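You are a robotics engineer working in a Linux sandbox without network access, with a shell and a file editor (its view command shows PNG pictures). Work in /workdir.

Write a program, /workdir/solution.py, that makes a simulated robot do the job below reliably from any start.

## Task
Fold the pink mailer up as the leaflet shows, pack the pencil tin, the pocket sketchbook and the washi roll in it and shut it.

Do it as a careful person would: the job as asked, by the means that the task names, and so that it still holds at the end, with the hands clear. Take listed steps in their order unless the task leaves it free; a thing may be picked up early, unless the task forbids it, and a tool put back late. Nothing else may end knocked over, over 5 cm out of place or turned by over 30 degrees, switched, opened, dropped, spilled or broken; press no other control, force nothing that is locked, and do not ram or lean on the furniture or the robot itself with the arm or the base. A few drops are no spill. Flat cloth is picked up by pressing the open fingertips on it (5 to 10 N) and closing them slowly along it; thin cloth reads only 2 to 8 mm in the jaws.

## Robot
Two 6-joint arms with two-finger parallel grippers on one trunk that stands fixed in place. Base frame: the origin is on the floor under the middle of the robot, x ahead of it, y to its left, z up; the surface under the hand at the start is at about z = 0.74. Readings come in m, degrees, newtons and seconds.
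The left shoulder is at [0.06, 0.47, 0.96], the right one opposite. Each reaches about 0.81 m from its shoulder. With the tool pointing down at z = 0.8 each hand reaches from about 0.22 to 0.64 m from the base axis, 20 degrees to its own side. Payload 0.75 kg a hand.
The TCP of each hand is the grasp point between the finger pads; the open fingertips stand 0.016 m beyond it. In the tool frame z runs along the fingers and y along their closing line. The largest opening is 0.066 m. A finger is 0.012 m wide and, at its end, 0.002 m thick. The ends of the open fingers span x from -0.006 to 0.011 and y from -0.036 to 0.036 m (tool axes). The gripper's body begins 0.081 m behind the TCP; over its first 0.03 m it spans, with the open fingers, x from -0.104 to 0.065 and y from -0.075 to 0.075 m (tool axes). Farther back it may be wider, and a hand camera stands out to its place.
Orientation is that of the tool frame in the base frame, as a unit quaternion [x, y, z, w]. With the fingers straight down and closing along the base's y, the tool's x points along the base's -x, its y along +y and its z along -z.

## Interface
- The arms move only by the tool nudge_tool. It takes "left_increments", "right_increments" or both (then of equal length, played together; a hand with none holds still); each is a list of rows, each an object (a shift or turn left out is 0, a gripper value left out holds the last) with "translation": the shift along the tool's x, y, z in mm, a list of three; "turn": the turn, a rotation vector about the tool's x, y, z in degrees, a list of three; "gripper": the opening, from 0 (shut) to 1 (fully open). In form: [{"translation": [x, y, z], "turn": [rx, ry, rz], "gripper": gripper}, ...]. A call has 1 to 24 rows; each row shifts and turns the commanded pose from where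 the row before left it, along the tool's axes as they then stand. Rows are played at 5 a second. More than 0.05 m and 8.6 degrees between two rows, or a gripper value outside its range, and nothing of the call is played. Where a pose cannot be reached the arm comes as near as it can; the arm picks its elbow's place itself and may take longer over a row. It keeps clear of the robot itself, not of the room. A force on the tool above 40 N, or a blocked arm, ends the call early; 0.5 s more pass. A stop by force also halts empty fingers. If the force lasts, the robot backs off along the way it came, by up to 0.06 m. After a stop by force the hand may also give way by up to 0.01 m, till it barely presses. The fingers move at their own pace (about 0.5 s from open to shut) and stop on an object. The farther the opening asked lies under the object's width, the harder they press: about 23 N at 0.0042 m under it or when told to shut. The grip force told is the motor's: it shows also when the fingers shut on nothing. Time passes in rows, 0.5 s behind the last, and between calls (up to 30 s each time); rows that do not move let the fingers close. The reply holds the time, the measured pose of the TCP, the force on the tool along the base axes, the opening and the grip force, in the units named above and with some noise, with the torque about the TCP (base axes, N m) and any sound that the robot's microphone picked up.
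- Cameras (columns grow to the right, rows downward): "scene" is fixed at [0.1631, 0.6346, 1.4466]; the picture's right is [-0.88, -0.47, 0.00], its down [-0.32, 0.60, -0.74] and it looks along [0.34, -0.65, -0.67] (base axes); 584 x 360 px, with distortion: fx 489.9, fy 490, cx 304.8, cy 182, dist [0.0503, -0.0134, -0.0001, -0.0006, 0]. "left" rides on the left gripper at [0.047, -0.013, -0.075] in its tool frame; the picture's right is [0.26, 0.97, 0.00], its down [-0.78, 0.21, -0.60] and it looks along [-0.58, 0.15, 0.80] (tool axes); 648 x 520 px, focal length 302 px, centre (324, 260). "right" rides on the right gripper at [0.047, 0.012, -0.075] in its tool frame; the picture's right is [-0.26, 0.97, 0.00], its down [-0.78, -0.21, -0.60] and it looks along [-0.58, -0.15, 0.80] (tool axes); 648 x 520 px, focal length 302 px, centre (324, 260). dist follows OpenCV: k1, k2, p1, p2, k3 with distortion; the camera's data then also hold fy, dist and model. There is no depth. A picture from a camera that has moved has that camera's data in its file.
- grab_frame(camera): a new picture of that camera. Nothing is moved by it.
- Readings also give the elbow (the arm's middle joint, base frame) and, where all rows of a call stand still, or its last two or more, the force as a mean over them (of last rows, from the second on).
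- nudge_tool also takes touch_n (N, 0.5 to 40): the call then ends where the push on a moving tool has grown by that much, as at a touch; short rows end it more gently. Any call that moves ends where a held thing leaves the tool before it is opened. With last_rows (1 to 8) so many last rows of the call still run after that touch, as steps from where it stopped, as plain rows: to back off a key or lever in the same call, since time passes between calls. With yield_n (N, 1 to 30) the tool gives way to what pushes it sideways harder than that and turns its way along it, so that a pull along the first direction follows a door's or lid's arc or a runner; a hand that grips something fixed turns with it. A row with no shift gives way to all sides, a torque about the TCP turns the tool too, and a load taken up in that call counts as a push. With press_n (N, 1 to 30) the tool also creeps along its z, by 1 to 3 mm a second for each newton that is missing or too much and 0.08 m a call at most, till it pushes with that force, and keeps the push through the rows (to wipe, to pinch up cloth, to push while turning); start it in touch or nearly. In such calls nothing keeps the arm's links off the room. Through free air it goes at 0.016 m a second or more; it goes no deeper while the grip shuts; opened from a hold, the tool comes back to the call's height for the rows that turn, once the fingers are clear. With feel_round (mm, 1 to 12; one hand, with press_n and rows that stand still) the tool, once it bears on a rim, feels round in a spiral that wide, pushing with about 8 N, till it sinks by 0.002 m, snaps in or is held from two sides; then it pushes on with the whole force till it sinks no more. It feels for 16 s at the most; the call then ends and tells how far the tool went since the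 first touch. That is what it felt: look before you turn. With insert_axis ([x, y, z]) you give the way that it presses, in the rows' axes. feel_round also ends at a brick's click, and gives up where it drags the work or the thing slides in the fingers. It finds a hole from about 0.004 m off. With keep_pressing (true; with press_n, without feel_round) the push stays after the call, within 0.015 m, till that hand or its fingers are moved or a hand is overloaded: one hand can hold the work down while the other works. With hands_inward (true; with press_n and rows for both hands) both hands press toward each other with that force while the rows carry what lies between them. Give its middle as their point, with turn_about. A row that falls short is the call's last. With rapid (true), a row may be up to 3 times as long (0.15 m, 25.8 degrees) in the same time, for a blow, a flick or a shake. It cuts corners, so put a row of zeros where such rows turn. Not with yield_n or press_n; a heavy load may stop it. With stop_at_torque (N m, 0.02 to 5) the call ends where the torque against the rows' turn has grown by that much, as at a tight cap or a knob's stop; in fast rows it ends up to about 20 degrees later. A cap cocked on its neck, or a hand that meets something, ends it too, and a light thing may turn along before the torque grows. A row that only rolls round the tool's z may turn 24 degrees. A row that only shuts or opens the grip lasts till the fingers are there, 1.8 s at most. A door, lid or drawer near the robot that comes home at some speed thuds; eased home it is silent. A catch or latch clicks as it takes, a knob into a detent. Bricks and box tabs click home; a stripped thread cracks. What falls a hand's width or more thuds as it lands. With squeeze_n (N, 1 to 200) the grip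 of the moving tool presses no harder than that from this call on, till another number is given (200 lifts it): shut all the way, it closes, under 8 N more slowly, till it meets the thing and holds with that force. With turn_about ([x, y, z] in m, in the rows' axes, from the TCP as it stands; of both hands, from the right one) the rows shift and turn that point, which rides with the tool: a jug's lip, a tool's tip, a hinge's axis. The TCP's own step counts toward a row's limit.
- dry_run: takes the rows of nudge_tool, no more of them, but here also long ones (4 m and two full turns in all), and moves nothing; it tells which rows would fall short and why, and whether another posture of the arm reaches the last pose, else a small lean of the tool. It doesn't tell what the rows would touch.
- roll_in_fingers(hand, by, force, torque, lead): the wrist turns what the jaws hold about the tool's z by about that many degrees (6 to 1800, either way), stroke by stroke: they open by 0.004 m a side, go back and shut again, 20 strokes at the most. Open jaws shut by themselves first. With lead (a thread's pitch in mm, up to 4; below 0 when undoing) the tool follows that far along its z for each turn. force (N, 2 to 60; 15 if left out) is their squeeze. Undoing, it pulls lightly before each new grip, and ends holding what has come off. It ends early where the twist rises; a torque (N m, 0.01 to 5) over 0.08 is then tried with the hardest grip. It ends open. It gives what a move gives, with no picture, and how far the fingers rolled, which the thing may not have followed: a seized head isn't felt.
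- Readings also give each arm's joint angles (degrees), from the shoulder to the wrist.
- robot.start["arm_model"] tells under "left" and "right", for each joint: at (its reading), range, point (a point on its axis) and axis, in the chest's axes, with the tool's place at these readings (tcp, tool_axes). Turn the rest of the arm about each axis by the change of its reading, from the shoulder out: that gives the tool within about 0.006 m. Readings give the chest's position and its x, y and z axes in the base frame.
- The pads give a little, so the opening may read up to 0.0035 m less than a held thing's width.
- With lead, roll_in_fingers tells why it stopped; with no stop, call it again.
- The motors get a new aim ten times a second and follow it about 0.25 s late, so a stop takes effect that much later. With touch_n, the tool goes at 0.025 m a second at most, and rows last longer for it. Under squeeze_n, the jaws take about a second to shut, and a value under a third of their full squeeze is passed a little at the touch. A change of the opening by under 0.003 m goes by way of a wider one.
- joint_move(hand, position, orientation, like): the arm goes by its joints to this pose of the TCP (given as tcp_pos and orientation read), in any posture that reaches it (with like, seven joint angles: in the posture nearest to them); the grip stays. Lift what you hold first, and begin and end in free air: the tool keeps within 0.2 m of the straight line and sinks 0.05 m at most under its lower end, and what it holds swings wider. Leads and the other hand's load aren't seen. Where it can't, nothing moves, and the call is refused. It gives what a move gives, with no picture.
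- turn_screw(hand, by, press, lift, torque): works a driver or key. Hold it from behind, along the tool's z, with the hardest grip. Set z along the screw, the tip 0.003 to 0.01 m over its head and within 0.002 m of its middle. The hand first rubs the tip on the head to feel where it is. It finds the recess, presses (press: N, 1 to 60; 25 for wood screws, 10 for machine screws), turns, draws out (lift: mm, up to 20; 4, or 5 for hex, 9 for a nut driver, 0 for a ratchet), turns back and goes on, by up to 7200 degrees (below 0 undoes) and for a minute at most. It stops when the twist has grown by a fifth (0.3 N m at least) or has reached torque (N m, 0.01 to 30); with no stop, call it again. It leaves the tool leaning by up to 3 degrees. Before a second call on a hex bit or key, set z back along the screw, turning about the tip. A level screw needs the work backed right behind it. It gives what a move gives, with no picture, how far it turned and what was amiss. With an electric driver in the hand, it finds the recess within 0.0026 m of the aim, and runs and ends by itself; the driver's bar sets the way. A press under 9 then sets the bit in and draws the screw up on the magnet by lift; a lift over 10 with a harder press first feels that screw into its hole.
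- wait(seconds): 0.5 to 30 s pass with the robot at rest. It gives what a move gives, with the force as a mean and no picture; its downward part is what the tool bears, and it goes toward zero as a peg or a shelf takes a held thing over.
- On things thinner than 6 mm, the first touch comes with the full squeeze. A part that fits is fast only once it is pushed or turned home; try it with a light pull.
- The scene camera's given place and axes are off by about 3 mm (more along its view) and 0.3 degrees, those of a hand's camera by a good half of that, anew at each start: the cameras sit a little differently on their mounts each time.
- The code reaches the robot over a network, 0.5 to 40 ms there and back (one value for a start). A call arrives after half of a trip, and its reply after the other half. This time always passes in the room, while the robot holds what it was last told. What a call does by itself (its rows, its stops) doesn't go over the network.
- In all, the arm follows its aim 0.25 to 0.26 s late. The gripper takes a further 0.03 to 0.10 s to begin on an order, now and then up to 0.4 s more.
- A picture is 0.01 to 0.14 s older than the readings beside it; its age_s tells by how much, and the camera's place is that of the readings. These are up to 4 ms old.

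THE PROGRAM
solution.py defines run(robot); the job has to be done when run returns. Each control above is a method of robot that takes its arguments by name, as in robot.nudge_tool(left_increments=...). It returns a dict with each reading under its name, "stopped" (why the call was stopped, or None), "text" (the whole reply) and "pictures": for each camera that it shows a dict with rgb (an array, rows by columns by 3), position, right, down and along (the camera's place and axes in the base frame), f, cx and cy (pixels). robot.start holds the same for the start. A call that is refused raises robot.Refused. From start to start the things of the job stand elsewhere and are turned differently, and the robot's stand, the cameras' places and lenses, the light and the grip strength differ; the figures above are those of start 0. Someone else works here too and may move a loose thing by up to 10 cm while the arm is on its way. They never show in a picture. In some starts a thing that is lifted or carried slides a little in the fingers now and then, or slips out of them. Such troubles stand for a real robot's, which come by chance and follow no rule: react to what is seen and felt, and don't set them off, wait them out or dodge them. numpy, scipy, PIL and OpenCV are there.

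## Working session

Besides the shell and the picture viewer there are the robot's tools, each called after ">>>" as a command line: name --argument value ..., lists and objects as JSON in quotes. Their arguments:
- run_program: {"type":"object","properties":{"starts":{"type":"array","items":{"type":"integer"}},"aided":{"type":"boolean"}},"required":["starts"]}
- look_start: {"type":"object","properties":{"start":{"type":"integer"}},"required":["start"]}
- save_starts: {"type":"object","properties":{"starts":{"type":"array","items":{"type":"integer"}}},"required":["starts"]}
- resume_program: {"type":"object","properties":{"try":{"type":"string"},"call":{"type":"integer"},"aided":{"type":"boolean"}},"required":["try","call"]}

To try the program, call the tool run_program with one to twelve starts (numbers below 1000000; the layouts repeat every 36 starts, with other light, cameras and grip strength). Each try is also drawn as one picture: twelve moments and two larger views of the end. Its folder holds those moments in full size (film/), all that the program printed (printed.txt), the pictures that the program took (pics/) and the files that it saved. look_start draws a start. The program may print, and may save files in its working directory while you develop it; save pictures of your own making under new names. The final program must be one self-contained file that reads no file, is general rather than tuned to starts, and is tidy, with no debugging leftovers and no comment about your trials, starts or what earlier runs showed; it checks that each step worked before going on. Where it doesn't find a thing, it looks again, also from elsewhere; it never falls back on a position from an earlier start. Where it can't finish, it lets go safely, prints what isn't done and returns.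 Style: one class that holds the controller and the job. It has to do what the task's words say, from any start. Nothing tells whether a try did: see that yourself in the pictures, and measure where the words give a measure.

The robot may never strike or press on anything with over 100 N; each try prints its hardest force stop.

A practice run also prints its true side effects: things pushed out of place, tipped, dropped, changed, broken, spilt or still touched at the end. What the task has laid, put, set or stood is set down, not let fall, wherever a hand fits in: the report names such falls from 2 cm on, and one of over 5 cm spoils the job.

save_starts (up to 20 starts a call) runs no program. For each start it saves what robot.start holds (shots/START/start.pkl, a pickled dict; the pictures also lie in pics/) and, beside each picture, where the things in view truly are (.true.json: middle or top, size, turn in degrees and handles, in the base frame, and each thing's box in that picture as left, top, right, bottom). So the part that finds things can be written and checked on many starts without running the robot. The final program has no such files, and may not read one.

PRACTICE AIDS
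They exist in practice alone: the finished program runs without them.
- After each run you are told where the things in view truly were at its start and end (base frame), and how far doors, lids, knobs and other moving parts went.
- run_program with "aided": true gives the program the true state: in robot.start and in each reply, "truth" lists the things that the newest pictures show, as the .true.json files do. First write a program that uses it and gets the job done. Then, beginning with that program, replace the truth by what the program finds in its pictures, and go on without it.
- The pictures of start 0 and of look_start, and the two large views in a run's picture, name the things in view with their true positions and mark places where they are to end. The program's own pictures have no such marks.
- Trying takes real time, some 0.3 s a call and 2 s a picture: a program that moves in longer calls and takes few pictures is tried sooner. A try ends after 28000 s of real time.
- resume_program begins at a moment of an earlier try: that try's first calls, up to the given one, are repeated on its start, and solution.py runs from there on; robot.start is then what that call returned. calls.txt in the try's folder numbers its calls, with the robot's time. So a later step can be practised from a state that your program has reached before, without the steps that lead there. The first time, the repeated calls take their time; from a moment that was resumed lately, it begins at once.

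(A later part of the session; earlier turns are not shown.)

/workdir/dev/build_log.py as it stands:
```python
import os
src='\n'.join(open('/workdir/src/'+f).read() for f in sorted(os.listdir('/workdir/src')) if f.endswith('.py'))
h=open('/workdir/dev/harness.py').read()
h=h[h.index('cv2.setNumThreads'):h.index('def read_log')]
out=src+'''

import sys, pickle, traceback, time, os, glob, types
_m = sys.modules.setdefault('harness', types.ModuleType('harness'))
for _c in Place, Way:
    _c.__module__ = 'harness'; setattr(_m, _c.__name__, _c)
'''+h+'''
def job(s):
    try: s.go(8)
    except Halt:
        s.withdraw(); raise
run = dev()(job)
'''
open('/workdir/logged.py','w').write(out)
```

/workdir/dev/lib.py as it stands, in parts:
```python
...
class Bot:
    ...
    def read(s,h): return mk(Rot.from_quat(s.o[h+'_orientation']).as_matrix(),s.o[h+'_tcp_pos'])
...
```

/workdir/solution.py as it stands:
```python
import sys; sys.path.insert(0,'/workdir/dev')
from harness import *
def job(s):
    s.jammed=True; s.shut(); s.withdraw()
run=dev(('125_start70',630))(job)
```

```bash
cd /workdir/dev; python build_log.py; python build.py; cd ..; cp -r src src_bak_127; grep -n "say\|mark(\|checked\|truth\|open(\|pickle\|sys\." final.py; python -m pyflakes final.py 2>/dev/null; python - <<'E'
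import ast,sys
src=open('/workdir/final.py').read(); ast.parse(src); print(len(src.split('\n')), max(map(len,src.split('\n'))))
ns={}; exec(compile(src,'final','exec'),ns); print('ok',ns['Packer'])
E
cp final.py solution.py; head -40 final.py; cat dev/build.py
```

```text
1916 lines
1917 154
ok <class 'Packer'>
"""Folds the roll-end mailer, packs it and shuts it. Lengths are in mm, angles in degrees, forces in N.

Box frame: origin under the middle of the base, x to the right side wall, y to the lid, z up.
"""
import contextlib
import functools
import itertools
import re
from collections import namedtuple

import cv2
import numpy as np
from scipy.optimize import least_squares
from scipy.spatial import ConvexHull
from scipy.spatial.transform import Rotation

inv, norm = np.linalg.inv, np.linalg.norm
X, Y, Z = np.eye(3)
Halt = RuntimeError


# ---------------------------------------------------------------- the robot

HANDS = ('left', 'right')
OTHER = {'left': 'right', 'right': 'left'}
SIDE = {'left': -1, 'right': 1}
SHOULDER = {'left': np.array([60., 470, 960]), 'right': np.array([60., -470, 960])}
SENSE = {'left': np.array([-1., 1, 1, -1, 1, -1]), 'right': np.ones(6)}
UPPER_ARM, BEND, FOREARM, HAND = np.hypot(300, 60), np.arctan2(60, 300), 300., 199.7
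LIMITS = np.array([[-170, -100, 36, -168, 14, -166], [170, 68, 172, 168, 121, 166]], float)
DEAD_BAND = np.array([.1, .81, .39, .14, .15, .17])
STIFFNESS = np.array([1150, 4600, 4000, 900, 1100, 200.])  # N mm a degree
TIP, OPEN = np.array([4., 0, 16]), 66.
TABLE, PLATFORM = 740., (170., 833.)


def unit(v):
    return np.asarray(v, float) / norm(v)


import re, os
src='\n'.join(open('/workdir/src/'+f).read() for f in sorted(os.listdir('/workdir/src')) if f.endswith('.py'))
src=''.join(l for l in src.splitlines(True) if not re.match(r'\s*self\.(say|mark|checked)\(',l))
src=re.sub(r'\n\n\n+(    # ---)',r'\n\n\1',src)
src=re.sub(r'\n\n\n\n+',r'\n\n\n',src)
src=re.sub(r'([^\n])\n\n(class |def |# ----)',r'\1\n\n\n\2',src)
src=re.sub(r'(# ------+ [^\n]*)\n\n\n',r'\1\n\n',src)
compile(src,'solution.py','exec')
open('/workdir/final.py','w').write(src); print(len(src.splitlines()),'lines')
```

>>> run_program --starts '[74,75,76,77,78,79,80,81,82,83,84,85]'

```text
start 74: the program ran to its end; ended at 1097 s after 638 calls; force stops 0; side effects: none; picture: runs/127_start74/film.png
truly, at the start (base frame, m): pink mailer middle [0.369, -0.168, 0.741], turned -103.0 degrees; pencil tin middle [0.519, 0.169, 0.754], turned -86.0 degrees; pink mailer inside top [0.373, -0.169, 0.743], turned -103.0 degrees; pocket sketchbook middle [0.365, 0.172, 0.754], turned -7.0 degrees; washi roll middle [0.443, 0.17, 0.754], turned -91.0 degrees; pink mailer front wall middle [0.289, -0.149, 0.741], turned to 0.0 degrees (shut 90.0, open 0.0); pink mailer left front ear middle [0.312, -0.05, 0.741], turned to -0.0 degrees (shut 90.0, open 0.0); pink mailer left outer wall middle [0.395, -0.056, 0.741], turned to -0.0 degrees (shut 90.0, open 0.0); pink mailer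 right front ear middle [0.267, -0.25, 0.741], turned to -0.0 degrees (shut 90.0, open 0.0); order board middle [0.443, 0.17, 0.745], turned -91.0 degrees; pink mailer left inner wall middle [0.41, 0.011, 0.741], turned to -0.0 degrees (shut 90.0, open 0.0); pink mailer back wall middle [0.45, -0.186, 0.741], turned to -0.0 degrees (shut 90.0, open 0.0); pink mailer right outer wall middle [0.344, -0.28, 0.741], turned to -0.0 degrees (shut 90.0, open 0.0); pink mailer left wall top middle [0.402, -0.022, 0.741], turned to -0.0 degrees (shut 90.0, open 0.0); pink mailer left back ear middle [0.471, -0.086, 0.741], turned to 0.0 degrees (shut 90.0, open 0.0); pink mailer right wall top middle [0.336, -0.314, 0.741], turned to -0.0 degrees (shut 90.0, open 0.0)
truly, at the end (base frame, m): pink mailer right wall top middle [0.34, -0.08, 0.805], turned to 80.2 degrees (shut 90.0, open 0.0); pink mailer left wall top middle [0.351, 0.08, 0.804], turned to 92.8 degrees (shut 90.0, open 0.0); order board middle [0.443, 0.17, 0.745], turned -91.0 degrees; pink mailer right outer wall middle [0.34, -0.083, 0.773], turned to 89.6 degrees (shut 90.0, open 0.0); pink mailer left outer wall middle [0.352, 0.084, 0.773], turned to 89.6 degrees (shut 90.0, open 0.0); pink mailer right inner wall middle [0.34, -0.076, 0.775], turned to 99.1 degrees (shut 90.0, open 0.0); pink mailer left inner wall middle [0.351, 0.076, 0.774], turned to 86.5 degrees (shut 90.0, open 0.0); pink mailer right lid wing middle [0.343, -0.067, 0.781], turned to 103.1 degrees (shut 90.0, open 0.0); pink mailer left lid wing middle [0.353, 0.067, 0.781], turned to 101.1 degrees (shut 90.0, open 0.0); pink mailer lid middle [0.348, 0.0, 0.804], turned to 91.4 degrees (shut 90.0, open 0.0); pink mailer tuck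 flap middle [0.298, 0.004, 0.775], turned to 88.1 degrees (shut 90.0, open 0.0); pink mailer front wall middle [0.294, 0.004, 0.773], turned to 89.2 degrees (shut 90.0, open 0.0); pink mailer back wall middle [0.397, -0.003, 0.773], turned to 89.6 degrees (shut 90.0, open 0.0)
truly, parts that move: pink mailer front wall turns from 90 (shut) to 0 (open) degrees: 0 at the start, 0 to 139.1 on the way, 89.2 at the end; pink mailer left front ear turns from 90 (shut) to 0 (open) degrees: -0 at the start, -5.3 to 168 on the way, 89.4 at the end; pink mailer left outer wall turns from 90 (shut) to 0 (open) degrees: -0 at the start, -1.4 to 90.1 on the way, 89.6 at the end; pink mailer right front ear turns from 90 (shut) to 0 (open) degrees: -0 at the start, -4.7 to 170.7 on the way, 89.5 at the end; pink mailer left inner wall turns from 90 (shut) to 0 (open) degrees: -0 at the start, -0 to 111.1 on the way, 86.5 at the end; pink mailer back wall turns from 90 (shut) to 0 (open) degrees: -0 at the start, -0.2 to 143.5 on the way, 89.6 at the end; pink mailer right outer wall turns from 90 (shut) to 0 (open) degrees: -0 at the start, -0.1 to 90.4 on the way, 89.6 at the end; pink mailer left wall top turns from 90 (shut) to 0 (open) degrees: -0 at the start, -4.5 to 98.1 on the way, 92.8 at the end

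start 75: the program ran to its end; ended at 1052 s after 605 calls; force stops 0; side effects: none; picture: runs/127_start75/film.png
truly, at the start (base frame, m): pink mailer middle [0.305, -0.163, 0.741], turned -70.0 degrees; pencil tin middle [0.482, 0.173, 0.754], turned -85.0 degrees; pink mailer inside top [0.309, -0.162, 0.743], turned -70.0 degrees; pocket sketchbook middle [0.328, 0.174, 0.754], turned -6.0 degrees; washi roll middle [0.406, 0.174, 0.754], turned -90.0 degrees; order board middle [0.406, 0.174, 0.745], turned -90.0 degrees; pink mailer back wall middle [0.384, -0.135, 0.741], turned to -0.0 degrees (shut 90.0, open 0.0); pink mailer left back ear middle [0.348, -0.039, 0.741], turned to 0.0 degrees (shut 90.0, open 0.0); pink mailer left outer wall middle [0.267, -0.055, 0.741], turned to -0.0 degrees (shut 90.0, open 0.0); pink mailer left wall top middle [0.255, -0.022, 0.741], turned to -0.0 degrees (shut 90.0, open 0.0); pink mailer lid middle [0.46, -0.108, 0.741], turned to -0.0 degrees (shut 90.0, open 0.0); pink mailer left lid wing middle [0.428, -0.018, 0.741], turned to 0.0 degrees (shut 90.0, open 0.0); pink mailer front wall middle [0.227, -0.191, 0.741], turned to 0.0 degrees (shut 90.0, open 0.0); pink mailer left front ear middle [0.194, -0.094, 0.741], turned to -0.0 degrees (shut 90.0, open 0.0); pink mailer right back ear middle [0.417, -0.232, 0.741], turned to 0.0 degrees (shut 90.0, open 0.0); pink mailer left inner wall middle [0.243, 0.01, 0.741], turned to -0.0 degrees (shut 90.0, open 0.0)
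truly, at the end (base frame, m): pink mailer middle [0.348, -0.002, 0.741], turned -94.0 degrees; order board middle [0.406, 0.174, 0.745], turned -90.0 degrees; pink mailer right wall top middle [0.343, -0.082, 0.805], turned to 78.7 degrees (shut 90.0, open 0.0); pink mailer left wall top middle [0.353, 0.079, 0.805], turned to 84.5 degrees (shut 90.0, open 0.0); pink mailer right outer wall middle [0.343, -0.085, 0.773], turned to 89.7 degrees (shut 90.0, open 0.0); pink mailer left outer wall middle [0.353, 0.082, 0.773], turned to 89.6 degrees (shut 90.0, open 0.0); pink mailer right inner wall middle [0.343, -0.078, 0.775], turned to 100.6 degrees (shut 90.0, open 0.0); pink mailer right front ear middle [0.314, -0.08, 0.772], turned to 89.5 degrees (shut 90.0, open 0.0); pink mailer left front ear middle [0.323, 0.08, 0.772], turned to 89.4 degrees (shut 90.0, open 0.0); pink mailer right lid wing middle [0.346, -0.068, 0.782], turned to 103.1 degrees (shut 90.0, open 0.0); pink mailer left inner wall middle [0.352, 0.075, 0.775], turned to 94.8 degrees (shut 90.0, open 0.0); pink mailer left lid wing middle [0.355, 0.066, 0.781], turned to 100.9 degrees (shut 90.0, open 0.0); pink mailer lid middle [0.35, -0.002, 0.804], turned to 91.4 degrees (shut 90.0, open 0.0); pink mailer tuck flap middle [0.3, 0.001, 0.776], turned to 88.0 degrees (shut 90.0, open 0.0); pink mailer front wall middle [0.296, 0.002, 0.773], turned to 89.2 degrees (shut 90.0, open 0.0); pink mailer back wall middle [0.4, -0.005, 0.773], turned to 89.0 degrees (shut 90.0, open 0.0)
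truly, parts that move: pink mailer back wall turns from 90 (shut) to 0 (open) degrees: -0 at the start, -0.2 to 144.5 on the way, 89 at the end; pink mailer left back ear turns from 90 (shut) to 0 (open) degrees: 0 at the start, -14.1 to 160.5 on the way, 89.5 at the end; pink mailer left outer wall turns from 90 (shut) to 0 (open) degrees: -0 at the start, -0.2 to 90.5 on the way, 89.6 at the end; pink mailer left wall top turns from 90 (shut) to 0 (open) degrees: -0 at the start, -1.3 to 97.4 on the way, 84.5 at the end; pink mailer lid turns from 90 (shut) to 0 (open) degrees: -0 at the start, -98.5 to 91.5 on the way, 91.4 at the end; pink mailer left lid wing turns from 90 (shut) to 0 (open) degrees: 0 at the start, 0 to 172 on the way, 100.9 at the end; pink mailer front wall turns from 90 (shut) to 0 (open) degrees: 0 at the start, 0 to 140.2 on the way, 89.2 at the end; pink mailer left front ear turns from 90 (shut) to 0 (open) degrees: -0 at the start, -6.7 to 167.9 on the way, 89.4 at the end

start 76: the program ran to its end; ended at 1014 s after 564 calls; force stops 0; side effects: none; picture: runs/127_start76/film.png
truly, at the start (base frame, m): pink mailer middle [0.36, -0.175, 0.741], turned -110.0 degrees; pencil tin middle [0.518, 0.135, 0.754], turned -82.0 degrees; pink mailer inside top [0.363, -0.177, 0.743], turned -110.0 degrees; pocket sketchbook middle [0.364, 0.128, 0.754], turned -3.0 degrees; washi roll middle [0.442, 0.132, 0.754], turned -87.0 degrees; order board middle [0.442, 0.132, 0.745], turned -87.0 degrees; pink mailer left inner wall middle [0.421, -0.002, 0.741], turned to -0.0 degrees (shut 90.0, open 0.0); pink mailer back wall middle [0.438, -0.203, 0.741], turned to -0.0 degrees (shut 90.0, open 0.0); pink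 mailer left wall top middle [0.41, -0.034, 0.741], turned to -0.0 degrees (shut 90.0, open 0.0); pink mailer left front ear middle [0.317, -0.051, 0.741], turned to -0.0 degrees (shut 90.0, open 0.0); pink mailer right back ear middle [0.402, -0.299, 0.741], turned to 0.0 degrees (shut 90.0, open 0.0); pink mailer right outer wall middle [0.321, -0.284, 0.741], turned to -0.0 degrees (shut 90.0, open 0.0); pink mailer left outer wall middle [0.398, -0.067, 0.741], turned to -0.0 degrees (shut 90.0, open 0.0); pink mailer lid middle [0.515, -0.231, 0.741], turned to -0.0 degrees (shut 90.0, open 0.0); pink mailer right wall top middle [0.309, -0.317, 0.741], turned to -0.0 degrees (shut 90.0, open 0.0); pink mailer right lid wing middle [0.483, -0.32, 0.741], turned to 0.0 degrees (shut 90.0, open 0.0)
truly, at the end (base frame, m): pink mailer middle [0.345, -0.048, 0.741], turned -91.0 degrees; pink mailer right wall top middle [0.343, -0.128, 0.805], turned to 85.0 degrees (shut 90.0, open 0.0); pink mailer right outer wall middle [0.343, -0.132, 0.773], turned to 89.6 degrees (shut 90.0, open 0.0); pink mailer right front ear middle [0.314, -0.128, 0.772], turned to 89.4 degrees (shut 90.0, open 0.0); pink mailer right inner wall middle [0.344, -0.125, 0.774], turned to 94.3 degrees (shut 90.0, open 0.0); pink mailer right lid wing middle [0.347, -0.115, 0.782], turned to 103.1 degrees (shut 90.0, open 0.0); pink mailer lid middle [0.349, -0.048, 0.805], turned to 91.8 degrees (shut 90.0, open 0.0); order board middle [0.442, 0.132, 0.745], turned -88.0 degrees; pink mailer left wall top middle [0.346, 0.032, 0.804], turned to 92.9 degrees (shut 90.0, open 0.0); pink mailer tuck flap middle [0.298, -0.047, 0.777], turned to 87.5 degrees (shut 90.0, open 0.0); pink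 mailer front wall middle [0.293, -0.047, 0.773], turned to 89.2 degrees (shut 90.0, open 0.0); pink mailer back wall middle [0.397, -0.049, 0.773], turned to 88.0 degrees (shut 90.0, open 0.0); pink mailer left outer wall middle [0.346, 0.035, 0.773], turned to 89.6 degrees (shut 90.0, open 0.0); pink mailer left front ear middle [0.317, 0.032, 0.772], turned to 89.4 degrees (shut 90.0, open 0.0); pink mailer left inner wall middle [0.346, 0.028, 0.774], turned to 86.4 degrees (shut 90.0, open 0.0); pink mailer left lid wing middle [0.35, 0.019, 0.782], turned to 101.0 degrees (shut 90.0, open 0.0)
truly, parts that move: pink mailer left inner wall turns from 90 (shut) to 0 (open) degrees: -0 at the start, -0 to 111.3 on the way, 86.4 at the end; pink mailer back wall turns from 90 (shut) to 0 (open) degrees: -0 at the start, -0.1 to 144.9 on the way, 88 at the end; pink mailer left wall top turns from 90 (shut) to 0 (open) degrees: -0 at the start, -1.1 to 98.3 on the way, 92.9 at the end; pink mailer left front ear turns from 90 (shut) to 0 (open) degrees: -0 at the start, -6.4 to 166.1 on the way, 89.4 at the end; pink mailer right back ear turns from 90 (shut) to 0 (open) degrees: 0 at the start, -14.2 to 170.2 on the way, 89.4 at the end; pink mailer right outer wall turns from 90 (shut) to 0 (open) degrees: -0 at the start, -0.1 to 90.4 on the way, 89.6 at the end; pink mailer left outer wall turns from 90 (shut) to 0 (open) degrees: -0 at the start, -0.2 to 90.4 on the way, 89.6 at the end; pink mailer lid turns from 90 (shut) to 0 (open) degrees: -0 at the start, -98.3 to 91.8 on the way, 91.8 at the end

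start 77: the program ran to its end; ended at 1058 s after 597 calls; force stops 0; side effects: none; picture: runs/127_start77/film.png
truly, at the start (base frame, m): pink mailer middle [0.38, -0.073, 0.741], turned -27.0 degrees; pencil tin middle [0.374, 0.299, 0.754], turned 90.0 degrees; pink mailer inside top [0.382, -0.07, 0.743], turned -27.0 degrees; pocket sketchbook middle [0.527, 0.285, 0.754], turned 169.0 degrees; washi roll middle [0.45, 0.292, 0.754], turned 85.0 degrees; pink mailer left outer wall middle [0.278, -0.021, 0.741], turned to -0.0 degrees (shut 90.0, open 0.0); pink mailer back wall middle [0.418, 0.001, 0.741], turned to -0.0 degrees (shut 90.0, open 0.0); pink mailer left back ear middle [0.326, 0.046, 0.741], turned to 0.0 degrees (shut 90.0, open 0.0); order board middle [0.45, 0.292, 0.745], turned 85.0 degrees; pink mailer left wall top middle [0.247, -0.006, 0.741], turned to -0.0 degrees (shut 90.0, open 0.0); pink mailer front wall middle [0.343, -0.147, 0.741], turned to 0.0 degrees (shut 90.0, open 0.0); pink mailer left front ear middle [0.252, -0.1, 0.741], turned to -0.0 degrees (shut 90.0, open 0.0); pink mailer left inner wall middle [0.216, 0.01, 0.741], turned to -0.0 degrees (shut 90.0, open 0.0); pink mailer lid middle [0.454, 0.073, 0.741], turned to -0.0 degrees (shut 90.0, open 0.0); pink mailer left lid wing middle [0.37, 0.116, 0.741], turned to 0.0 degrees (shut 90.0, open 0.0); pink mailer right back ear middle [0.509, -0.047, 0.741], turned to 0.0 degrees (shut 90.0, open 0.0)
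truly, at the end (base frame, m): pink mailer middle [0.347, 0.003, 0.741], turned -94.0 degrees; order board middle [0.45, 0.292, 0.745], turned 85.0 degrees; pink mailer right wall top middle [0.342, -0.077, 0.805], turned to 80.1 degrees (shut 90.0, open 0.0); pink mailer left wall top middle [0.352, 0.083, 0.805], turned to 89.0 degrees (shut 90.0, open 0.0); pink mailer right outer wall middle [0.341, -0.081, 0.773], turned to 89.6 degrees (shut 90.0, open 0.0); pink mailer left outer wall middle [0.352, 0.086, 0.773], turned to 89.6 degrees (shut 90.0, open 0.0); pink mailer right inner wall middle [0.342, -0.074, 0.775], turned to 99.2 degrees (shut 90.0, open 0.0); pink mailer left front ear middle [0.323, 0.085, 0.772], turned to 89.4 degrees (shut 90.0, open 0.0); pink mailer right front ear middle [0.312, -0.075, 0.772], turned to 89.5 degrees (shut 90.0, open 0.0); pink mailer right lid wing middle [0.345, -0.064, 0.78], turned to 103.1 degrees (shut 90.0, open 0.0); pink mailer left lid wing middle [0.354, 0.07, 0.78], turned to 100.9 degrees (shut 90.0, open 0.0); pink mailer lid middle [0.348, 0.003, 0.803], turned to 92.1 degrees (shut 90.0, open 0.0); pink mailer tuck flap middle [0.299, 0.006, 0.773], turned to 87.4 degrees (shut 90.0, open 0.0); pink mailer front wall middle [0.295, 0.006, 0.773], turned to 89.2 degrees (shut 90.0, open 0.0); pink mailer back wall middle [0.398, -0.001, 0.773], turned to 90.2 degrees (shut 90.0, open 0.0)
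truly, parts that move: pink mailer left outer wall turns from 90 (shut) to 0 (open) degrees: -0 at the start, -0.2 to 90.5 on the way, 89.6 at the end; pink mailer back wall turns from 90 (shut) to 0 (open) degrees: -0 at the start, -0.4 to 144.6 on the way, 90.2 at the end; pink mailer left back ear turns from 90 (shut) to 0 (open) degrees: 0 at the start, -14.2 to 164.3 on the way, 90 at the end; pink mailer left wall top turns from 90 (shut) to 0 (open) degrees: -0 at the start, -1 to 97.3 on the way, 89 at the end; pink mailer front wall turns from 90 (shut) to 0 (open) degrees: 0 at the start, 0 to 140.4 on the way, 89.2 at the end; pink mailer left front ear turns from 90 (shut) to 0 (open) degrees: -0 at the start, -6.9 to 170 on the way, 89.4 at the end; pink mailer left inner wall turns from 90 (shut) to 0 (open) degrees: -0 at the start, -0 to 110 on the way, 90.4 at the end; pink mailer lid turns from 90 (shut) to 0 (open) degrees: -0 at the start, -99 to 92.1 on the way, 92.1 at the end

start 78: the program ran to its end; ended at 1094 s after 583 calls; force stops 0; side effects: none; picture: runs/127_start78/film.png
truly, at the start (base frame, m): pink mailer middle [0.388, -0.164, 0.741], turned -89.0 degrees; pencil tin middle [0.583, 0.158, 0.754], turned -88.0 degrees; pink mailer inside top [0.392, -0.164, 0.743], turned -89.0 degrees; pocket sketchbook middle [0.429, 0.167, 0.754], turned -9.0 degrees; washi roll middle [0.507, 0.162, 0.754], turned -93.0 degrees; pink mailer front wall middle [0.306, -0.166, 0.741], turned to 0.0 degrees (shut 90.0, open 0.0); pink mailer left front ear middle [0.305, -0.063, 0.741], turned to -0.0 degrees (shut 90.0, open 0.0); pink mailer left outer wall middle [0.386, -0.049, 0.741], turned to -0.0 degrees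 (shut 90.0, open 0.0); pink mailer left wall top middle [0.386, -0.015, 0.741], turned to -0.0 degrees (shut 90.0, open 0.0); pink mailer left inner wall middle [0.385, 0.019, 0.741], turned to -0.0 degrees (shut 90.0, open 0.0); pink mailer back wall middle [0.472, -0.163, 0.741], turned to -0.0 degrees (shut 90.0, open 0.0); order board middle [0.507, 0.162, 0.745], turned -93.0 degrees; pink mailer left back ear middle [0.468, -0.06, 0.741], turned to 0.0 degrees (shut 90.0, open 0.0); pink mailer right front ear middle [0.309, -0.268, 0.741], turned to -0.0 degrees (shut 90.0, open 0.0); pink mailer right outer wall middle [0.391, -0.279, 0.741], turned to -0.0 degrees (shut 90.0, open 0.0); pink mailer right back ear middle [0.472, -0.266, 0.741], turned to 0.0 degrees (shut 90.0, open 0.0)
truly, at the end (base frame, m): pink mailer middle [0.353, -0.004, 0.741], turned -94.0 degrees; pink mailer right wall top middle [0.347, -0.084, 0.805], turned to 78.9 degrees (shut 90.0, open 0.0); pink mailer left wall top middle [0.359, 0.076, 0.805], turned to 88.2 degrees (shut 90.0, open 0.0); pink mailer left outer wall middle [0.36, 0.079, 0.773], turned to 89.6 degrees (shut 90.0, open 0.0); pink mailer right outer wall middle [0.347, -0.088, 0.773], turned to 89.7 degrees (shut 90.0, open 0.0); pink mailer left front ear middle [0.33, 0.078, 0.772], turned to 89.4 degrees (shut 90.0, open 0.0); pink mailer right inner wall middle [0.347, -0.081, 0.775], turned to 100.4 degrees (shut 90.0, open 0.0); pink mailer left inner wall middle [0.359, 0.072, 0.774], turned to 91.1 degrees (shut 90.0, open 0.0); pink mailer right front ear middle [0.318, -0.082, 0.772], turned to 89.5 degrees (shut 90.0, open 0.0); pink mailer left lid wing middle [0.361, 0.063, 0.781], turned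 to 100.9 degrees (shut 90.0, open 0.0); pink mailer right lid wing middle [0.35, -0.071, 0.782], turned to 103.1 degrees (shut 90.0, open 0.0); order board middle [0.507, 0.162, 0.745], turned -93.0 degrees; pink mailer lid middle [0.355, -0.005, 0.804], turned to 90.8 degrees (shut 90.0, open 0.0); pink mailer tuck flap middle [0.305, -0.001, 0.776], turned to 88.7 degrees (shut 90.0, open 0.0); pink mailer front wall middle [0.301, 0.0, 0.773], turned to 89.2 degrees (shut 90.0, open 0.0); pink mailer back wall middle [0.405, -0.008, 0.773], turned to 89.7 degrees (shut 90.0, open 0.0)
truly, parts that move: pink mailer front wall turns from 90 (shut) to 0 (open) degrees: 0 at the start, 0 to 139.5 on the way, 89.2 at the end; pink mailer left front ear turns from 90 (shut) to 0 (open) degrees: -0 at the start, -5.7 to 167.5 on the way, 89.4 at the end; pink mailer left outer wall turns from 90 (shut) to 0 (open) degrees: -0 at the start, -0.2 to 90.4 on the way, 89.6 at the end; pink mailer left wall top turns from 90 (shut) to 0 (open) degrees: -0 at the start, -2 to 94.4 on the way, 88.2 at the end; pink mailer left inner wall turns from 90 (shut) to 0 (open) degrees: -0 at the start, -0 to 108.5 on the way, 91.1 at the end; pink mailer back wall turns from 90 (shut) to 0 (open) degrees: -0 at the start, -0.1 to 141.7 on the way, 89.7 at the end; pink mailer left back ear turns from 90 (shut) to 0 (open) degrees: 0 at the start, -9.5 to 158.9 on the way, 89.5 at the end; pink mailer right front ear turns from 90 (shut) to 0 (open) degrees: -0 at the start, -5.1 to 169.4 on the way, 89.5 at the end

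start 79: the program ran to its end; ended at 983 s after 552 calls; force stops 0; side effects: none; picture: runs/127_start79/film.png
truly, at the start (base frame, m): pink mailer middle [0.356, -0.08, 0.741], turned -108.0 degrees; pencil tin middle [0.502, 0.27, 0.754], turned -90.0 degrees; pink mailer inside top [0.36, -0.081, 0.743], turned -108.0 degrees; pocket sketchbook middle [0.349, 0.282, 0.754], turned -11.0 degrees; washi roll middle [0.427, 0.276, 0.754], turned -95.0 degrees; pink mailer front wall middle [0.278, -0.054, 0.741], turned to 0.0 degrees (shut 90.0, open 0.0); pink mailer back wall middle [0.435, -0.105, 0.741], turned to -0.0 degrees (shut 90.0, open 0.0); pink mailer left outer wall middle [0.392, 0.03, 0.741], turned to -0.0 degrees (shut 90.0, open 0.0); pink mailer left front ear middle [0.31, 0.043, 0.741], turned to -0.0 degrees (shut 90.0, open 0.0); pink mailer right outer wall middle [0.321, -0.189, 0.741], turned to -0.0 degrees (shut 90.0, open 0.0); pink mailer right front ear middle [0.247, -0.152, 0.741], turned to -0.0 degrees (shut 90.0, open 0.0); order board middle [0.427, 0.276, 0.745], turned -95.0 degrees; pink mailer left back ear middle [0.465, -0.007, 0.741], turned to 0.0 degrees (shut 90.0, open 0.0); pink mailer right back ear middle [0.402, -0.202, 0.741], turned to 0.0 degrees (shut 90.0, open 0.0); pink mailer left wall top middle [0.402, 0.063, 0.741], turned to -0.0 degrees (shut 90.0, open 0.0); pink mailer right wall top middle [0.31, -0.222, 0.741], turned to -0.0 degrees (shut 90.0, open 0.0)
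truly, at the end (base frame, m): pink mailer middle [0.335, 0.004, 0.741], turned -92.0 degrees; order board middle [0.426, 0.276, 0.745], turned -95.0 degrees; pink mailer left wall top middle [0.339, 0.084, 0.804], turned to 91.7 degrees (shut 90.0, open 0.0); pink mailer right wall top middle [0.332, -0.076, 0.805], turned to 79.2 degrees (shut 90.0, open 0.0); pink mailer left outer wall middle [0.339, 0.087, 0.773], turned to 89.6 degrees (shut 90.0, open 0.0); pink mailer left front ear middle [0.309, 0.085, 0.772], turned to 89.4 degrees (shut 90.0, open 0.0); pink mailer left inner wall middle [0.338, 0.08, 0.774], turned to 87.7 degrees (shut 90.0, open 0.0); pink mailer right outer wall middle [0.332, -0.08, 0.773], turned to 89.6 degrees (shut 90.0, open 0.0); pink mailer left lid wing middle [0.341, 0.071, 0.782], turned to 100.9 degrees (shut 90.0, open 0.0); pink mailer right inner wall middle [0.332, -0.073, 0.775], turned to 100.0 degrees (shut 90.0, open 0.0); pink mailer right front ear middle [0.303, -0.075, 0.772], turned to 89.5 degrees (shut 90.0, open 0.0); pink mailer right lid wing middle [0.336, -0.063, 0.782], turned to 103.1 degrees (shut 90.0, open 0.0); pink mailer lid middle [0.338, 0.004, 0.804], turned to 91.4 degrees (shut 90.0, open 0.0); pink mailer tuck flap middle [0.288, 0.006, 0.776], turned to 88.0 degrees (shut 90.0, open 0.0); pink mailer front wall middle [0.283, 0.006, 0.773], turned to 89.2 degrees (shut 90.0, open 0.0); pink mailer back wall middle [0.387, 0.002, 0.773], turned to 88.8 degrees (shut 90.0, open 0.0)
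truly, parts that move: pink mailer front wall turns from 90 (shut) to 0 (open) degrees: 0 at the start, 0 to 139.8 on the way, 89.2 at the end; pink mailer back wall turns from 90 (shut) to 0 (open) degrees: -0 at the start, -0.1 to 143.4 on the way, 88.8 at the end; pink mailer left outer wall turns from 90 (shut) to 0 (open) degrees: -0 at the start, -0.1 to 90.4 on the way, 89.6 at the end; pink mailer left front ear turns from 90 (shut) to 0 (open) degrees: -0 at the start, -6.1 to 172 on the way, 89.4 at the end; pink mailer right outer wall turns from 90 (shut) to 0 (open) degrees: -0 at the start, -0.1 to 90.4 on the way, 89.6 at the end; pink mailer right front ear turns from 90 (shut) to 0 (open) degrees: -0 at the start, -5.4 to 172 on the way, 89.5 at the end; pink mailer left back ear turns from 90 (shut) to 0 (open) degrees: 0 at the start, -13 to 163.7 on the way, 89.8 at the end; pink mailer right back ear turns from 90 (shut) to 0 (open) degrees: 0 at the start, -12.6 to 170.5 on the way, 89.4 at the end

start 80: the program ran to its end; ended at 1133 s after 637 calls; force stops 0; side effects: none; picture: runs/127_start80/film.png
truly, at the start (base frame, m): pink mailer middle [0.281, -0.206, 0.741], turned -77.0 degrees; pencil tin middle [0.47, 0.109, 0.754], turned -94.0 degrees; pink mailer inside top [0.285, -0.205, 0.743], turned -77.0 degrees; pocket sketchbook middle [0.318, 0.134, 0.754], turned -15.0 degrees; washi roll middle [0.395, 0.121, 0.754], turned -99.0 degrees; order board middle [0.395, 0.121, 0.745], turned -99.0 degrees; pink mailer left inner wall middle [0.239, -0.027, 0.741], turned to -0.0 degrees (shut 90.0, open 0.0); pink mailer left wall top middle [0.247, -0.06, 0.741], turned to -0.0 degrees (shut 90.0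, open 0.0); pink mailer left back ear middle [0.337, -0.087, 0.741], turned to 0.0 degrees (shut 90.0, open 0.0); pink mailer left lid wing middle [0.419, -0.076, 0.741], turned to 0.0 degrees (shut 90.0, open 0.0); pink mailer left outer wall middle [0.254, -0.094, 0.741], turned to -0.0 degrees (shut 90.0, open 0.0); pink mailer back wall middle [0.362, -0.187, 0.741], turned to -0.0 degrees (shut 90.0, open 0.0); pink mailer right back ear middle [0.383, -0.287, 0.741], turned to 0.0 degrees (shut 90.0, open 0.0); pink mailer right outer wall middle [0.307, -0.318, 0.741], turned to -0.0 degrees (shut 90.0, open 0.0); pink mailer lid middle [0.441, -0.168, 0.741], turned to -0.0 degrees (shut 90.0, open 0.0); pink mailer right lid wing middle [0.462, -0.261, 0.741], turned to 0.0 degrees (shut 90.0, open 0.0)
truly, at the end (base frame, m): pink mailer middle [0.343, -0.046, 0.741], turned -94.0 degrees; pink mailer inside top [0.347, -0.046, 0.743], turned -94.0 degrees; pink mailer right wall top middle [0.337, -0.126, 0.805], turned to 78.6 degrees (shut 90.0, open 0.0); pink mailer right outer wall middle [0.336, -0.129, 0.773], turned to 89.7 degrees (shut 90.0, open 0.0); pink mailer right inner wall middle [0.337, -0.122, 0.775], turned to 100.6 degrees (shut 90.0, open 0.0); pink mailer right front ear middle [0.307, -0.123, 0.772], turned to 89.5 degrees (shut 90.0, open 0.0); pink mailer right lid wing middle [0.34, -0.112, 0.78], turned to 103.0 degrees (shut 90.0, open 0.0); order board middle [0.389, 0.113, 0.745], turned -102.0 degrees; pink mailer lid middle [0.345, -0.046, 0.803], turned to 92.3 degrees (shut 90.0, open 0.0); pink mailer left wall top middle [0.349, 0.034, 0.805], turned to 81.5 degrees (shut 90.0, open 0.0); pink mailer back wall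 middle [0.394, -0.05, 0.773], turned to 89.9 degrees (shut 90.0, open 0.0); pink mailer tuck flap middle [0.295, -0.042, 0.773], turned to 87.2 degrees (shut 90.0, open 0.0); pink mailer front wall middle [0.291, -0.042, 0.773], turned to 89.2 degrees (shut 90.0, open 0.0); pink mailer left outer wall middle [0.349, 0.038, 0.773], turned to 89.6 degrees (shut 90.0, open 0.0); pink mailer left front ear middle [0.32, 0.037, 0.772], turned to 89.4 degrees (shut 90.0, open 0.0); pink mailer left inner wall middle [0.349, 0.031, 0.775], turned to 97.8 degrees (shut 90.0, open 0.0)
truly, parts that move: pink mailer left inner wall turns from 90 (shut) to 0 (open) degrees: -0 at the start, -0 to 109.4 on the way, 97.8 at the end; pink mailer left wall top turns from 90 (shut) to 0 (open) degrees: -0 at the start, -1.2 to 95.2 on the way, 81.5 at the end; pink mailer left back ear turns from 90 (shut) to 0 (open) degrees: 0 at the start, -15.4 to 164.8 on the way, 89.9 at the end; pink mailer left lid wing turns from 90 (shut) to 0 (open) degrees: 0 at the start, 0 to 172 on the way, 101 at the end; pink mailer left outer wall turns from 90 (shut) to 0 (open) degrees: -0 at the start, -0.1 to 90.4 on the way, 89.6 at the end; pink mailer back wall turns from 90 (shut) to 0 (open) degrees: -0 at the start, -0.2 to 145.2 on the way, 89.9 at the end; pink mailer right back ear turns from 90 (shut) to 0 (open) degrees: 0 at the start, -14.9 to 167 on the way, 89.4 at the end; pink mailer right outer wall turns from 90 (shut) to 0 (open) degrees: -0 at the start, -0.3 to 90.4 on the way, 89.7 at the end

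start 81: the program ran to its end; ended at 1157 s after 633 calls; force stops 0; side effects: none; picture: runs/127_start81/film.png
truly, at the start (base frame, m): pink mailer middle [0.312, -0.127, 0.741], turned -60.0 degrees; pencil tin middle [0.448, 0.179, 0.754], turned -86.0 degrees; pink mailer inside top [0.315, -0.125, 0.743], turned -60.0 degrees; pocket sketchbook middle [0.294, 0.182, 0.754], turned -7.0 degrees; washi roll middle [0.372, 0.181, 0.754], turned -91.0 degrees; order board middle [0.372, 0.181, 0.745], turned -91.0 degrees; pink mailer front wall middle [0.24, -0.168, 0.741], turned to 0.0 degrees (shut 90.0, open 0.0); pink mailer left outer wall middle [0.255, -0.027, 0.741], turned to -0.0 degrees (shut 90.0, open 0.0); pink mailer left front ear middle [0.19, -0.079, 0.741], turned to -0.0 degrees (shut 90.0, open 0.0); pink mailer left lid wing middle [0.407, 0.038, 0.741], turned to 0.0 degrees (shut 90.0, open 0.0); pink mailer left wall top middle [0.237, 0.003, 0.741], turned to -0.0 degrees (shut 90.0, open 0.0); pink mailer left back ear middle [0.332, 0.003, 0.741], turned to 0.0 degrees (shut 90.0, open 0.0); pink mailer back wall middle [0.384, -0.085, 0.741], turned to -0.0 degrees (shut 90.0, open 0.0); pink mailer left inner wall middle [0.22, 0.033, 0.741], turned to -0.0 degrees (shut 90.0, open 0.0); pink mailer right front ear middle [0.292, -0.256, 0.741], turned to -0.0 degrees (shut 90.0, open 0.0); pink mailer right outer wall middle [0.369, -0.227, 0.741], turned to -0.0 degrees (shut 90.0, open 0.0)
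truly, at the end (base frame, m): pink mailer middle [0.348, -0.001, 0.741], turned -93.0 degrees; order board middle [0.376, 0.166, 0.745], turned -89.0 degrees; pink mailer right wall top middle [0.344, -0.081, 0.805], turned to 79.4 degrees (shut 90.0, open 0.0); pink mailer left wall top middle [0.353, 0.08, 0.805], turned to 89.9 degrees (shut 90.0, open 0.0); pink mailer right outer wall middle [0.343, -0.084, 0.773], turned to 89.6 degrees (shut 90.0, open 0.0); pink mailer left outer wall middle [0.353, 0.083, 0.773], turned to 89.6 degrees (shut 90.0, open 0.0); pink mailer left front ear middle [0.324, 0.081, 0.772], turned to 89.4 degrees (shut 90.0, open 0.0); pink mailer right inner wall middle [0.344, -0.077, 0.775], turned to 99.8 degrees (shut 90.0, open 0.0); pink mailer right front ear middle [0.314, -0.079, 0.772], turned to 89.5 degrees (shut 90.0, open 0.0); pink mailer right lid wing middle [0.347, -0.067, 0.781], turned to 103.1 degrees (shut 90.0, open 0.0); pink mailer left lid wing middle [0.355, 0.067, 0.781], turned to 101.0 degrees (shut 90.0, open 0.0); pink mailer lid middle [0.351, -0.001, 0.803], turned to 91.8 degrees (shut 90.0, open 0.0); pink mailer tuck flap middle [0.301, 0.002, 0.775], turned to 87.6 degrees (shut 90.0, open 0.0); pink mailer front wall middle [0.297, 0.003, 0.773], turned to 89.2 degrees (shut 90.0, open 0.0); pink mailer back wall middle [0.4, -0.004, 0.773], turned to 89.3 degrees (shut 90.0, open 0.0); mailer leaflet middle [0.683, -0.144, 0.873], turned -89.0 degrees
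truly, parts that move: pink mailer front wall turns from 90 (shut) to 0 (open) degrees: 0 at the start, 0 to 140.3 on the way, 89.2 at the end; pink mailer left outer wall turns from 90 (shut) to 0 (open) degrees: -0 at the start, -0.1 to 90.4 on the way, 89.6 at the end; pink mailer left front ear turns from 90 (shut) to 0 (open) degrees: -0 at the start, -6.8 to 171.3 on the way, 89.4 at the end; pink mailer left lid wing turns from 90 (shut) to 0 (open) degrees: 0 at the start, 0 to 172 on the way, 101 at the end; pink mailer left wall top turns from 90 (shut) to 0 (open) degrees: -0 at the start, -1.2 to 98.3 on the way, 89.9 at the end; pink mailer left back ear turns from 90 (shut) to 0 (open) degrees: 0 at the start, -14.2 to 163 on the way, 90 at the end; pink mailer back wall turns from 90 (shut) to 0 (open) degrees: -0 at the start, -0.4 to 144.6 on the way, 89.3 at the end; pink mailer left inner wall turns from 90 (shut) to 0 (open) degrees: -0 at the start, -0 to 109.6 on the way, 89.4 at the end

start 82: the program ran to its end; ended at 1181 s after 704 calls; force stops 0; side effects: none; picture: runs/127_start82/film.png
truly, at the start (base frame, m): pink mailer middle [0.341, -0.171, 0.741], turned -69.0 degrees; pencil tin middle [0.52, 0.216, 0.754], turned 5.0 degrees; pink mailer inside top [0.345, -0.17, 0.743], turned -69.0 degrees; pocket sketchbook middle [0.52, 0.062, 0.754], turned 84.0 degrees; washi roll middle [0.52, 0.14, 0.754], turned 0.0 degrees; pink mailer left inner wall middle [0.276, 0.001, 0.741], turned to -0.0 degrees (shut 90.0, open 0.0); pink mailer front wall middle [0.264, -0.2, 0.741], turned to 0.0 degrees (shut 90.0, open 0.0); pink mailer left wall top middle [0.288, -0.031, 0.741], turned to -0.0 degrees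 (shut 90.0, open 0.0); pink mailer left outer wall middle [0.301, -0.064, 0.741], turned to -0.0 degrees (shut 90.0, open 0.0); pink mailer left front ear middle [0.229, -0.104, 0.741], turned to -0.0 degrees (shut 90.0, open 0.0); pink mailer back wall middle [0.419, -0.142, 0.741], turned to -0.0 degrees (shut 90.0, open 0.0); pink mailer left back ear middle [0.381, -0.046, 0.741], turned to 0.0 degrees (shut 90.0, open 0.0); order board middle [0.52, 0.14, 0.745], turned 0.0 degrees; pink mailer right outer wall middle [0.382, -0.279, 0.741], turned to -0.0 degrees (shut 90.0, open 0.0); pink mailer right front ear middle [0.301, -0.296, 0.741], turned to -0.0 degrees (shut 90.0, open 0.0); pink mailer left lid wing middle [0.462, -0.024, 0.741], turned to 0.0 degrees (shut 90.0, open 0.0)
truly, at the end (base frame, m): pink mailer middle [0.34, 0.0, 0.741], turned -93.0 degrees; pink mailer right wall top middle [0.336, -0.08, 0.805], turned to 78.9 degrees (shut 90.0, open 0.0); pink mailer left wall top middle [0.345, 0.08, 0.805], turned to 88.2 degrees (shut 90.0, open 0.0); pink mailer right outer wall middle [0.335, -0.084, 0.773], turned to 89.6 degrees (shut 90.0, open 0.0); pink mailer left outer wall middle [0.345, 0.083, 0.773], turned to 89.5 degrees (shut 90.0, open 0.0); pink mailer right inner wall middle [0.336, -0.077, 0.775], turned to 100.3 degrees (shut 90.0, open 0.0); pink mailer left front ear middle [0.316, 0.081, 0.772], turned to 89.4 degrees (shut 90.0, open 0.0); pink mailer right front ear middle [0.306, -0.079, 0.772], turned to 89.5 degrees (shut 90.0, open 0.0); pink mailer right lid wing middle [0.34, -0.067, 0.78], turned to 103.1 degrees (shut 90.0, open 0.0); pink mailer left inner wall middle [0.345, 0.076, 0.774], turned to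 91.2 degrees (shut 90.0, open 0.0); pink mailer left lid wing middle [0.348, 0.067, 0.78], turned to 100.9 degrees (shut 90.0, open 0.0); order board middle [0.52, 0.14, 0.745], turned 0.0 degrees; pink mailer lid middle [0.343, -0.001, 0.802], turned to 93.3 degrees (shut 90.0, open 0.0); pink mailer front wall middle [0.288, 0.003, 0.773], turned to 89.2 degrees (shut 90.0, open 0.0); pink mailer tuck flap middle [0.292, 0.002, 0.772], turned to 86.1 degrees (shut 90.0, open 0.0); pink mailer back wall middle [0.392, -0.003, 0.773], turned to 89.3 degrees (shut 90.0, open 0.0)
truly, parts that move: pink mailer left inner wall turns from 90 (shut) to 0 (open) degrees: -0 at the start, -0 to 109.6 on the way, 91.2 at the end; pink mailer front wall turns from 90 (shut) to 0 (open) degrees: 0 at the start, 0 to 135.4 on the way, 89.2 at the end; pink mailer left wall top turns from 90 (shut) to 0 (open) degrees: -0 at the start, -1.2 to 97.9 on the way, 88.2 at the end; pink mailer left outer wall turns from 90 (shut) to 0 (open) degrees: -0 at the start, -0.1 to 90.5 on the way, 89.5 at the end; pink mailer left front ear turns from 90 (shut) to 0 (open) degrees: -0 at the start, -1.4 to 168.8 on the way, 89.4 at the end; pink mailer back wall turns from 90 (shut) to 0 (open) degrees: -0 at the start, -0.3 to 141.2 on the way, 89.3 at the end; pink mailer left back ear turns from 90 (shut) to 0 (open) degrees: 0 at the start, -9.7 to 159.6 on the way, 89.8 at the end; pink mailer right outer wall turns from 90 (shut) to 0 (open) degrees: -0 at the start, -0.3 to 90.4 on the way, 89.6 at the end

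start 83: the program ran to its end; ended at 1142 s after 640 calls; force stops 0; side effects: none; picture: runs/127_start83/film.png
truly, at the start (base frame, m): pink mailer middle [0.365, -0.278, 0.741], turned -105.0 degrees; pencil tin middle [0.528, 0.069, 0.754], turned -90.0 degrees; pink mailer inside top [0.369, -0.279, 0.743], turned -105.0 degrees; pocket sketchbook middle [0.375, 0.081, 0.754], turned -11.0 degrees; washi roll middle [0.452, 0.075, 0.754], turned -95.0 degrees; pink mailer back wall middle [0.445, -0.3, 0.741], turned to -0.0 degrees (shut 90.0, open 0.0); order board middle [0.452, 0.075, 0.745], turned -95.0 degrees; pink mailer lid middle [0.524, -0.321, 0.741], turned to -0.0 degrees (shut 90.0, open 0.0); pink mailer right back ear middle [0.417, -0.398, 0.741], turned to 0.0 degrees (shut 90.0, open 0.0); pink mailer left back ear middle [0.47, -0.2, 0.741], turned to 0.0 degrees (shut 90.0, open 0.0); pink mailer right outer wall middle [0.335, -0.389, 0.741], turned to -0.0 degrees (shut 90.0, open 0.0); pink mailer left outer wall middle [0.395, -0.167, 0.741], turned to -0.0 degrees (shut 90.0, open 0.0); pink mailer right lid wing middle [0.499, -0.413, 0.741], turned to 0.0 degrees (shut 90.0, open 0.0); pink mailer left lid wing middle [0.548, -0.229, 0.741], turned to 0.0 degrees (shut 90.0, open 0.0); pink mailer front wall middle [0.285, -0.257, 0.741], turned to 0.0 degrees (shut 90.0, open 0.0); pink mailer left inner wall middle [0.412, -0.101, 0.741], turned to -0.0 degrees (shut 90.0, open 0.0)
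truly, at the end (base frame, m): pink mailer middle [0.353, -0.087, 0.741], turned -94.0 degrees; pink mailer right wall top middle [0.347, -0.167, 0.805], turned to 80.2 degrees (shut 90.0, open 0.0); pink mailer right outer wall middle [0.347, -0.17, 0.773], turned to 89.6 degrees (shut 90.0, open 0.0); pink mailer right lid wing middle [0.353, -0.154, 0.783], turned to 103.1 degrees (shut 90.0, open 0.0); pink mailer right inner wall middle [0.348, -0.163, 0.775], turned to 99.0 degrees (shut 90.0, open 0.0); pink mailer right front ear middle [0.318, -0.164, 0.772], turned to 89.4 degrees (shut 90.0, open 0.0); pink mailer lid middle [0.358, -0.087, 0.805], turned to 91.8 degrees (shut 90.0, open 0.0); pink mailer tuck flap middle [0.307, -0.083, 0.778], turned to 87.4 degrees (shut 90.0, open 0.0); pink mailer back wall middle [0.406, -0.091, 0.773], turned to 87.2 degrees (shut 90.0, open 0.0); pink mailer front wall middle [0.301, -0.083, 0.773], turned to 89.2 degrees (shut 90.0, open 0.0); pink mailer left wall top middle [0.359, -0.007, 0.805], turned to 81.0 degrees (shut 90.0, open 0.0); pink mailer left lid wing middle [0.362, -0.02, 0.783], turned to 100.9 degrees (shut 90.0, open 0.0); order board middle [0.452, 0.075, 0.745], turned -95.0 degrees; pink mailer left inner wall middle [0.359, -0.01, 0.775], turned to 98.3 degrees (shut 90.0, open 0.0); pink mailer left front ear middle [0.33, -0.005, 0.772], turned to 89.4 degrees (shut 90.0, open 0.0); pink mailer left outer wall middle [0.359, -0.003, 0.773], turned to 89.6 degrees (shut 90.0, open 0.0)
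truly, parts that move: pink mailer back wall turns from 90 (shut) to 0 (open) degrees: -0 at the start, -0.1 to 145 on the way, 87.2 at the end; pink mailer lid turns from 90 (shut) to 0 (open) degrees: -0 at the start, -94.9 to 91.9 on the way, 91.8 at the end; pink mailer right back ear turns from 90 (shut) to 0 (open) degrees: 0 at the start, -14.5 to 166.7 on the way, 89.4 at the end; pink mailer left back ear turns from 90 (shut) to 0 (open) degrees: 0 at the start, -15 to 161.6 on the way, 89.5 at the end; pink mailer right outer wall turns from 90 (shut) to 0 (open) degrees: -0 at the start, -0.3 to 90 on the way, 89.6 at the end; pink mailer left outer wall turns from 90 (shut) to 0 (open) degrees: -0 at the start, -0.2 to 90.4 on the way, 89.6 at the end; pink mailer right lid wing turns from 90 (shut) to 0 (open) degrees: 0 at the start, 0 to 172 on the way, 103.1 at the end; pink mailer left lid wing turns from 90 (shut) to 0 (open) degrees: 0 at the start, 0 to 172 on the way, 100.9 at the end

start 84: the program ran to its end; ended at 1080 s after 600 calls; force stops 0; side effects: none; picture: runs/127_start84/film.png
truly, at the start (base frame, m): pink mailer middle [0.282, -0.12, 0.741], turned -103.0 degrees; pencil tin middle [0.495, 0.2, 0.754], turned -91.0 degrees; pink mailer inside top [0.286, -0.121, 0.743], turned -103.0 degrees; pocket sketchbook middle [0.342, 0.216, 0.754], turned -12.0 degrees; washi roll middle [0.419, 0.208, 0.754], turned -96.0 degrees; pink mailer back wall middle [0.363, -0.138, 0.741], turned to -0.0 degrees (shut 90.0, open 0.0); pink mailer left back ear middle [0.384, -0.037, 0.741], turned to 0.0 degrees (shut 90.0, open 0.0); pink mailer left outer wall middle [0.307, -0.008, 0.741], turned to -0.0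 degrees (shut 90.0, open 0.0); pink mailer lid middle [0.442, -0.156, 0.741], turned to -0.0 degrees (shut 90.0, open 0.0); pink mailer right back ear middle [0.339, -0.238, 0.741], turned to 0.0 degrees (shut 90.0, open 0.0); pink mailer front wall middle [0.201, -0.102, 0.741], turned to 0.0 degrees (shut 90.0, open 0.0); pink mailer left lid wing middle [0.463, -0.063, 0.741], turned to 0.0 degrees (shut 90.0, open 0.0); pink mailer right outer wall middle [0.257, -0.232, 0.741], turned to -0.0 degrees (shut 90.0, open 0.0); pink mailer left wall top middle [0.314, 0.026, 0.741], turned to -0.0 degrees (shut 90.0, open 0.0); pink mailer right lid wing middle [0.422, -0.248, 0.741], turned to 0.0 degrees (shut 90.0, open 0.0); pink mailer left front ear middle [0.225, -0.002, 0.741], turned to -0.0 degrees (shut 90.0, open 0.0)
truly, at the end (base frame, m): pink mailer middle [0.357, 0.001, 0.741], turned -94.0 degrees; order board middle [0.419, 0.208, 0.745], turned -96.0 degrees; pink mailer right wall top middle [0.351, -0.079, 0.805], turned to 87.6 degrees (shut 90.0, open 0.0); pink mailer left wall top middle [0.362, 0.081, 0.805], turned to 88.4 degrees (shut 90.0, open 0.0); pink mailer right outer wall middle [0.351, -0.082, 0.773], turned to 89.6 degrees (shut 90.0, open 0.0); pink mailer left outer wall middle [0.362, 0.085, 0.773], turned to 89.6 degrees (shut 90.0, open 0.0); pink mailer right inner wall middle [0.351, -0.075, 0.774], turned to 91.7 degrees (shut 90.0, open 0.0); pink mailer right front ear middle [0.322, -0.077, 0.772], turned to 89.4 degrees (shut 90.0, open 0.0); pink mailer left inner wall middle [0.362, 0.077, 0.774], turned to 90.9 degrees (shut 90.0, open 0.0); pink mailer left lid wing middle [0.363, 0.069, 0.781], turned to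 100.9 degrees (shut 90.0, open 0.0); pink mailer right lid wing middle [0.354, -0.066, 0.781], turned to 103.1 degrees (shut 90.0, open 0.0); pink mailer lid middle [0.358, 0.001, 0.803], turned to 91.1 degrees (shut 90.0, open 0.0); pink mailer tuck flap middle [0.308, 0.005, 0.774], turned to 88.4 degrees (shut 90.0, open 0.0); pink mailer front wall middle [0.305, 0.005, 0.773], turned to 89.1 degrees (shut 90.0, open 0.0); pink mailer back wall middle [0.408, -0.002, 0.773], turned to 90.1 degrees (shut 90.0, open 0.0)
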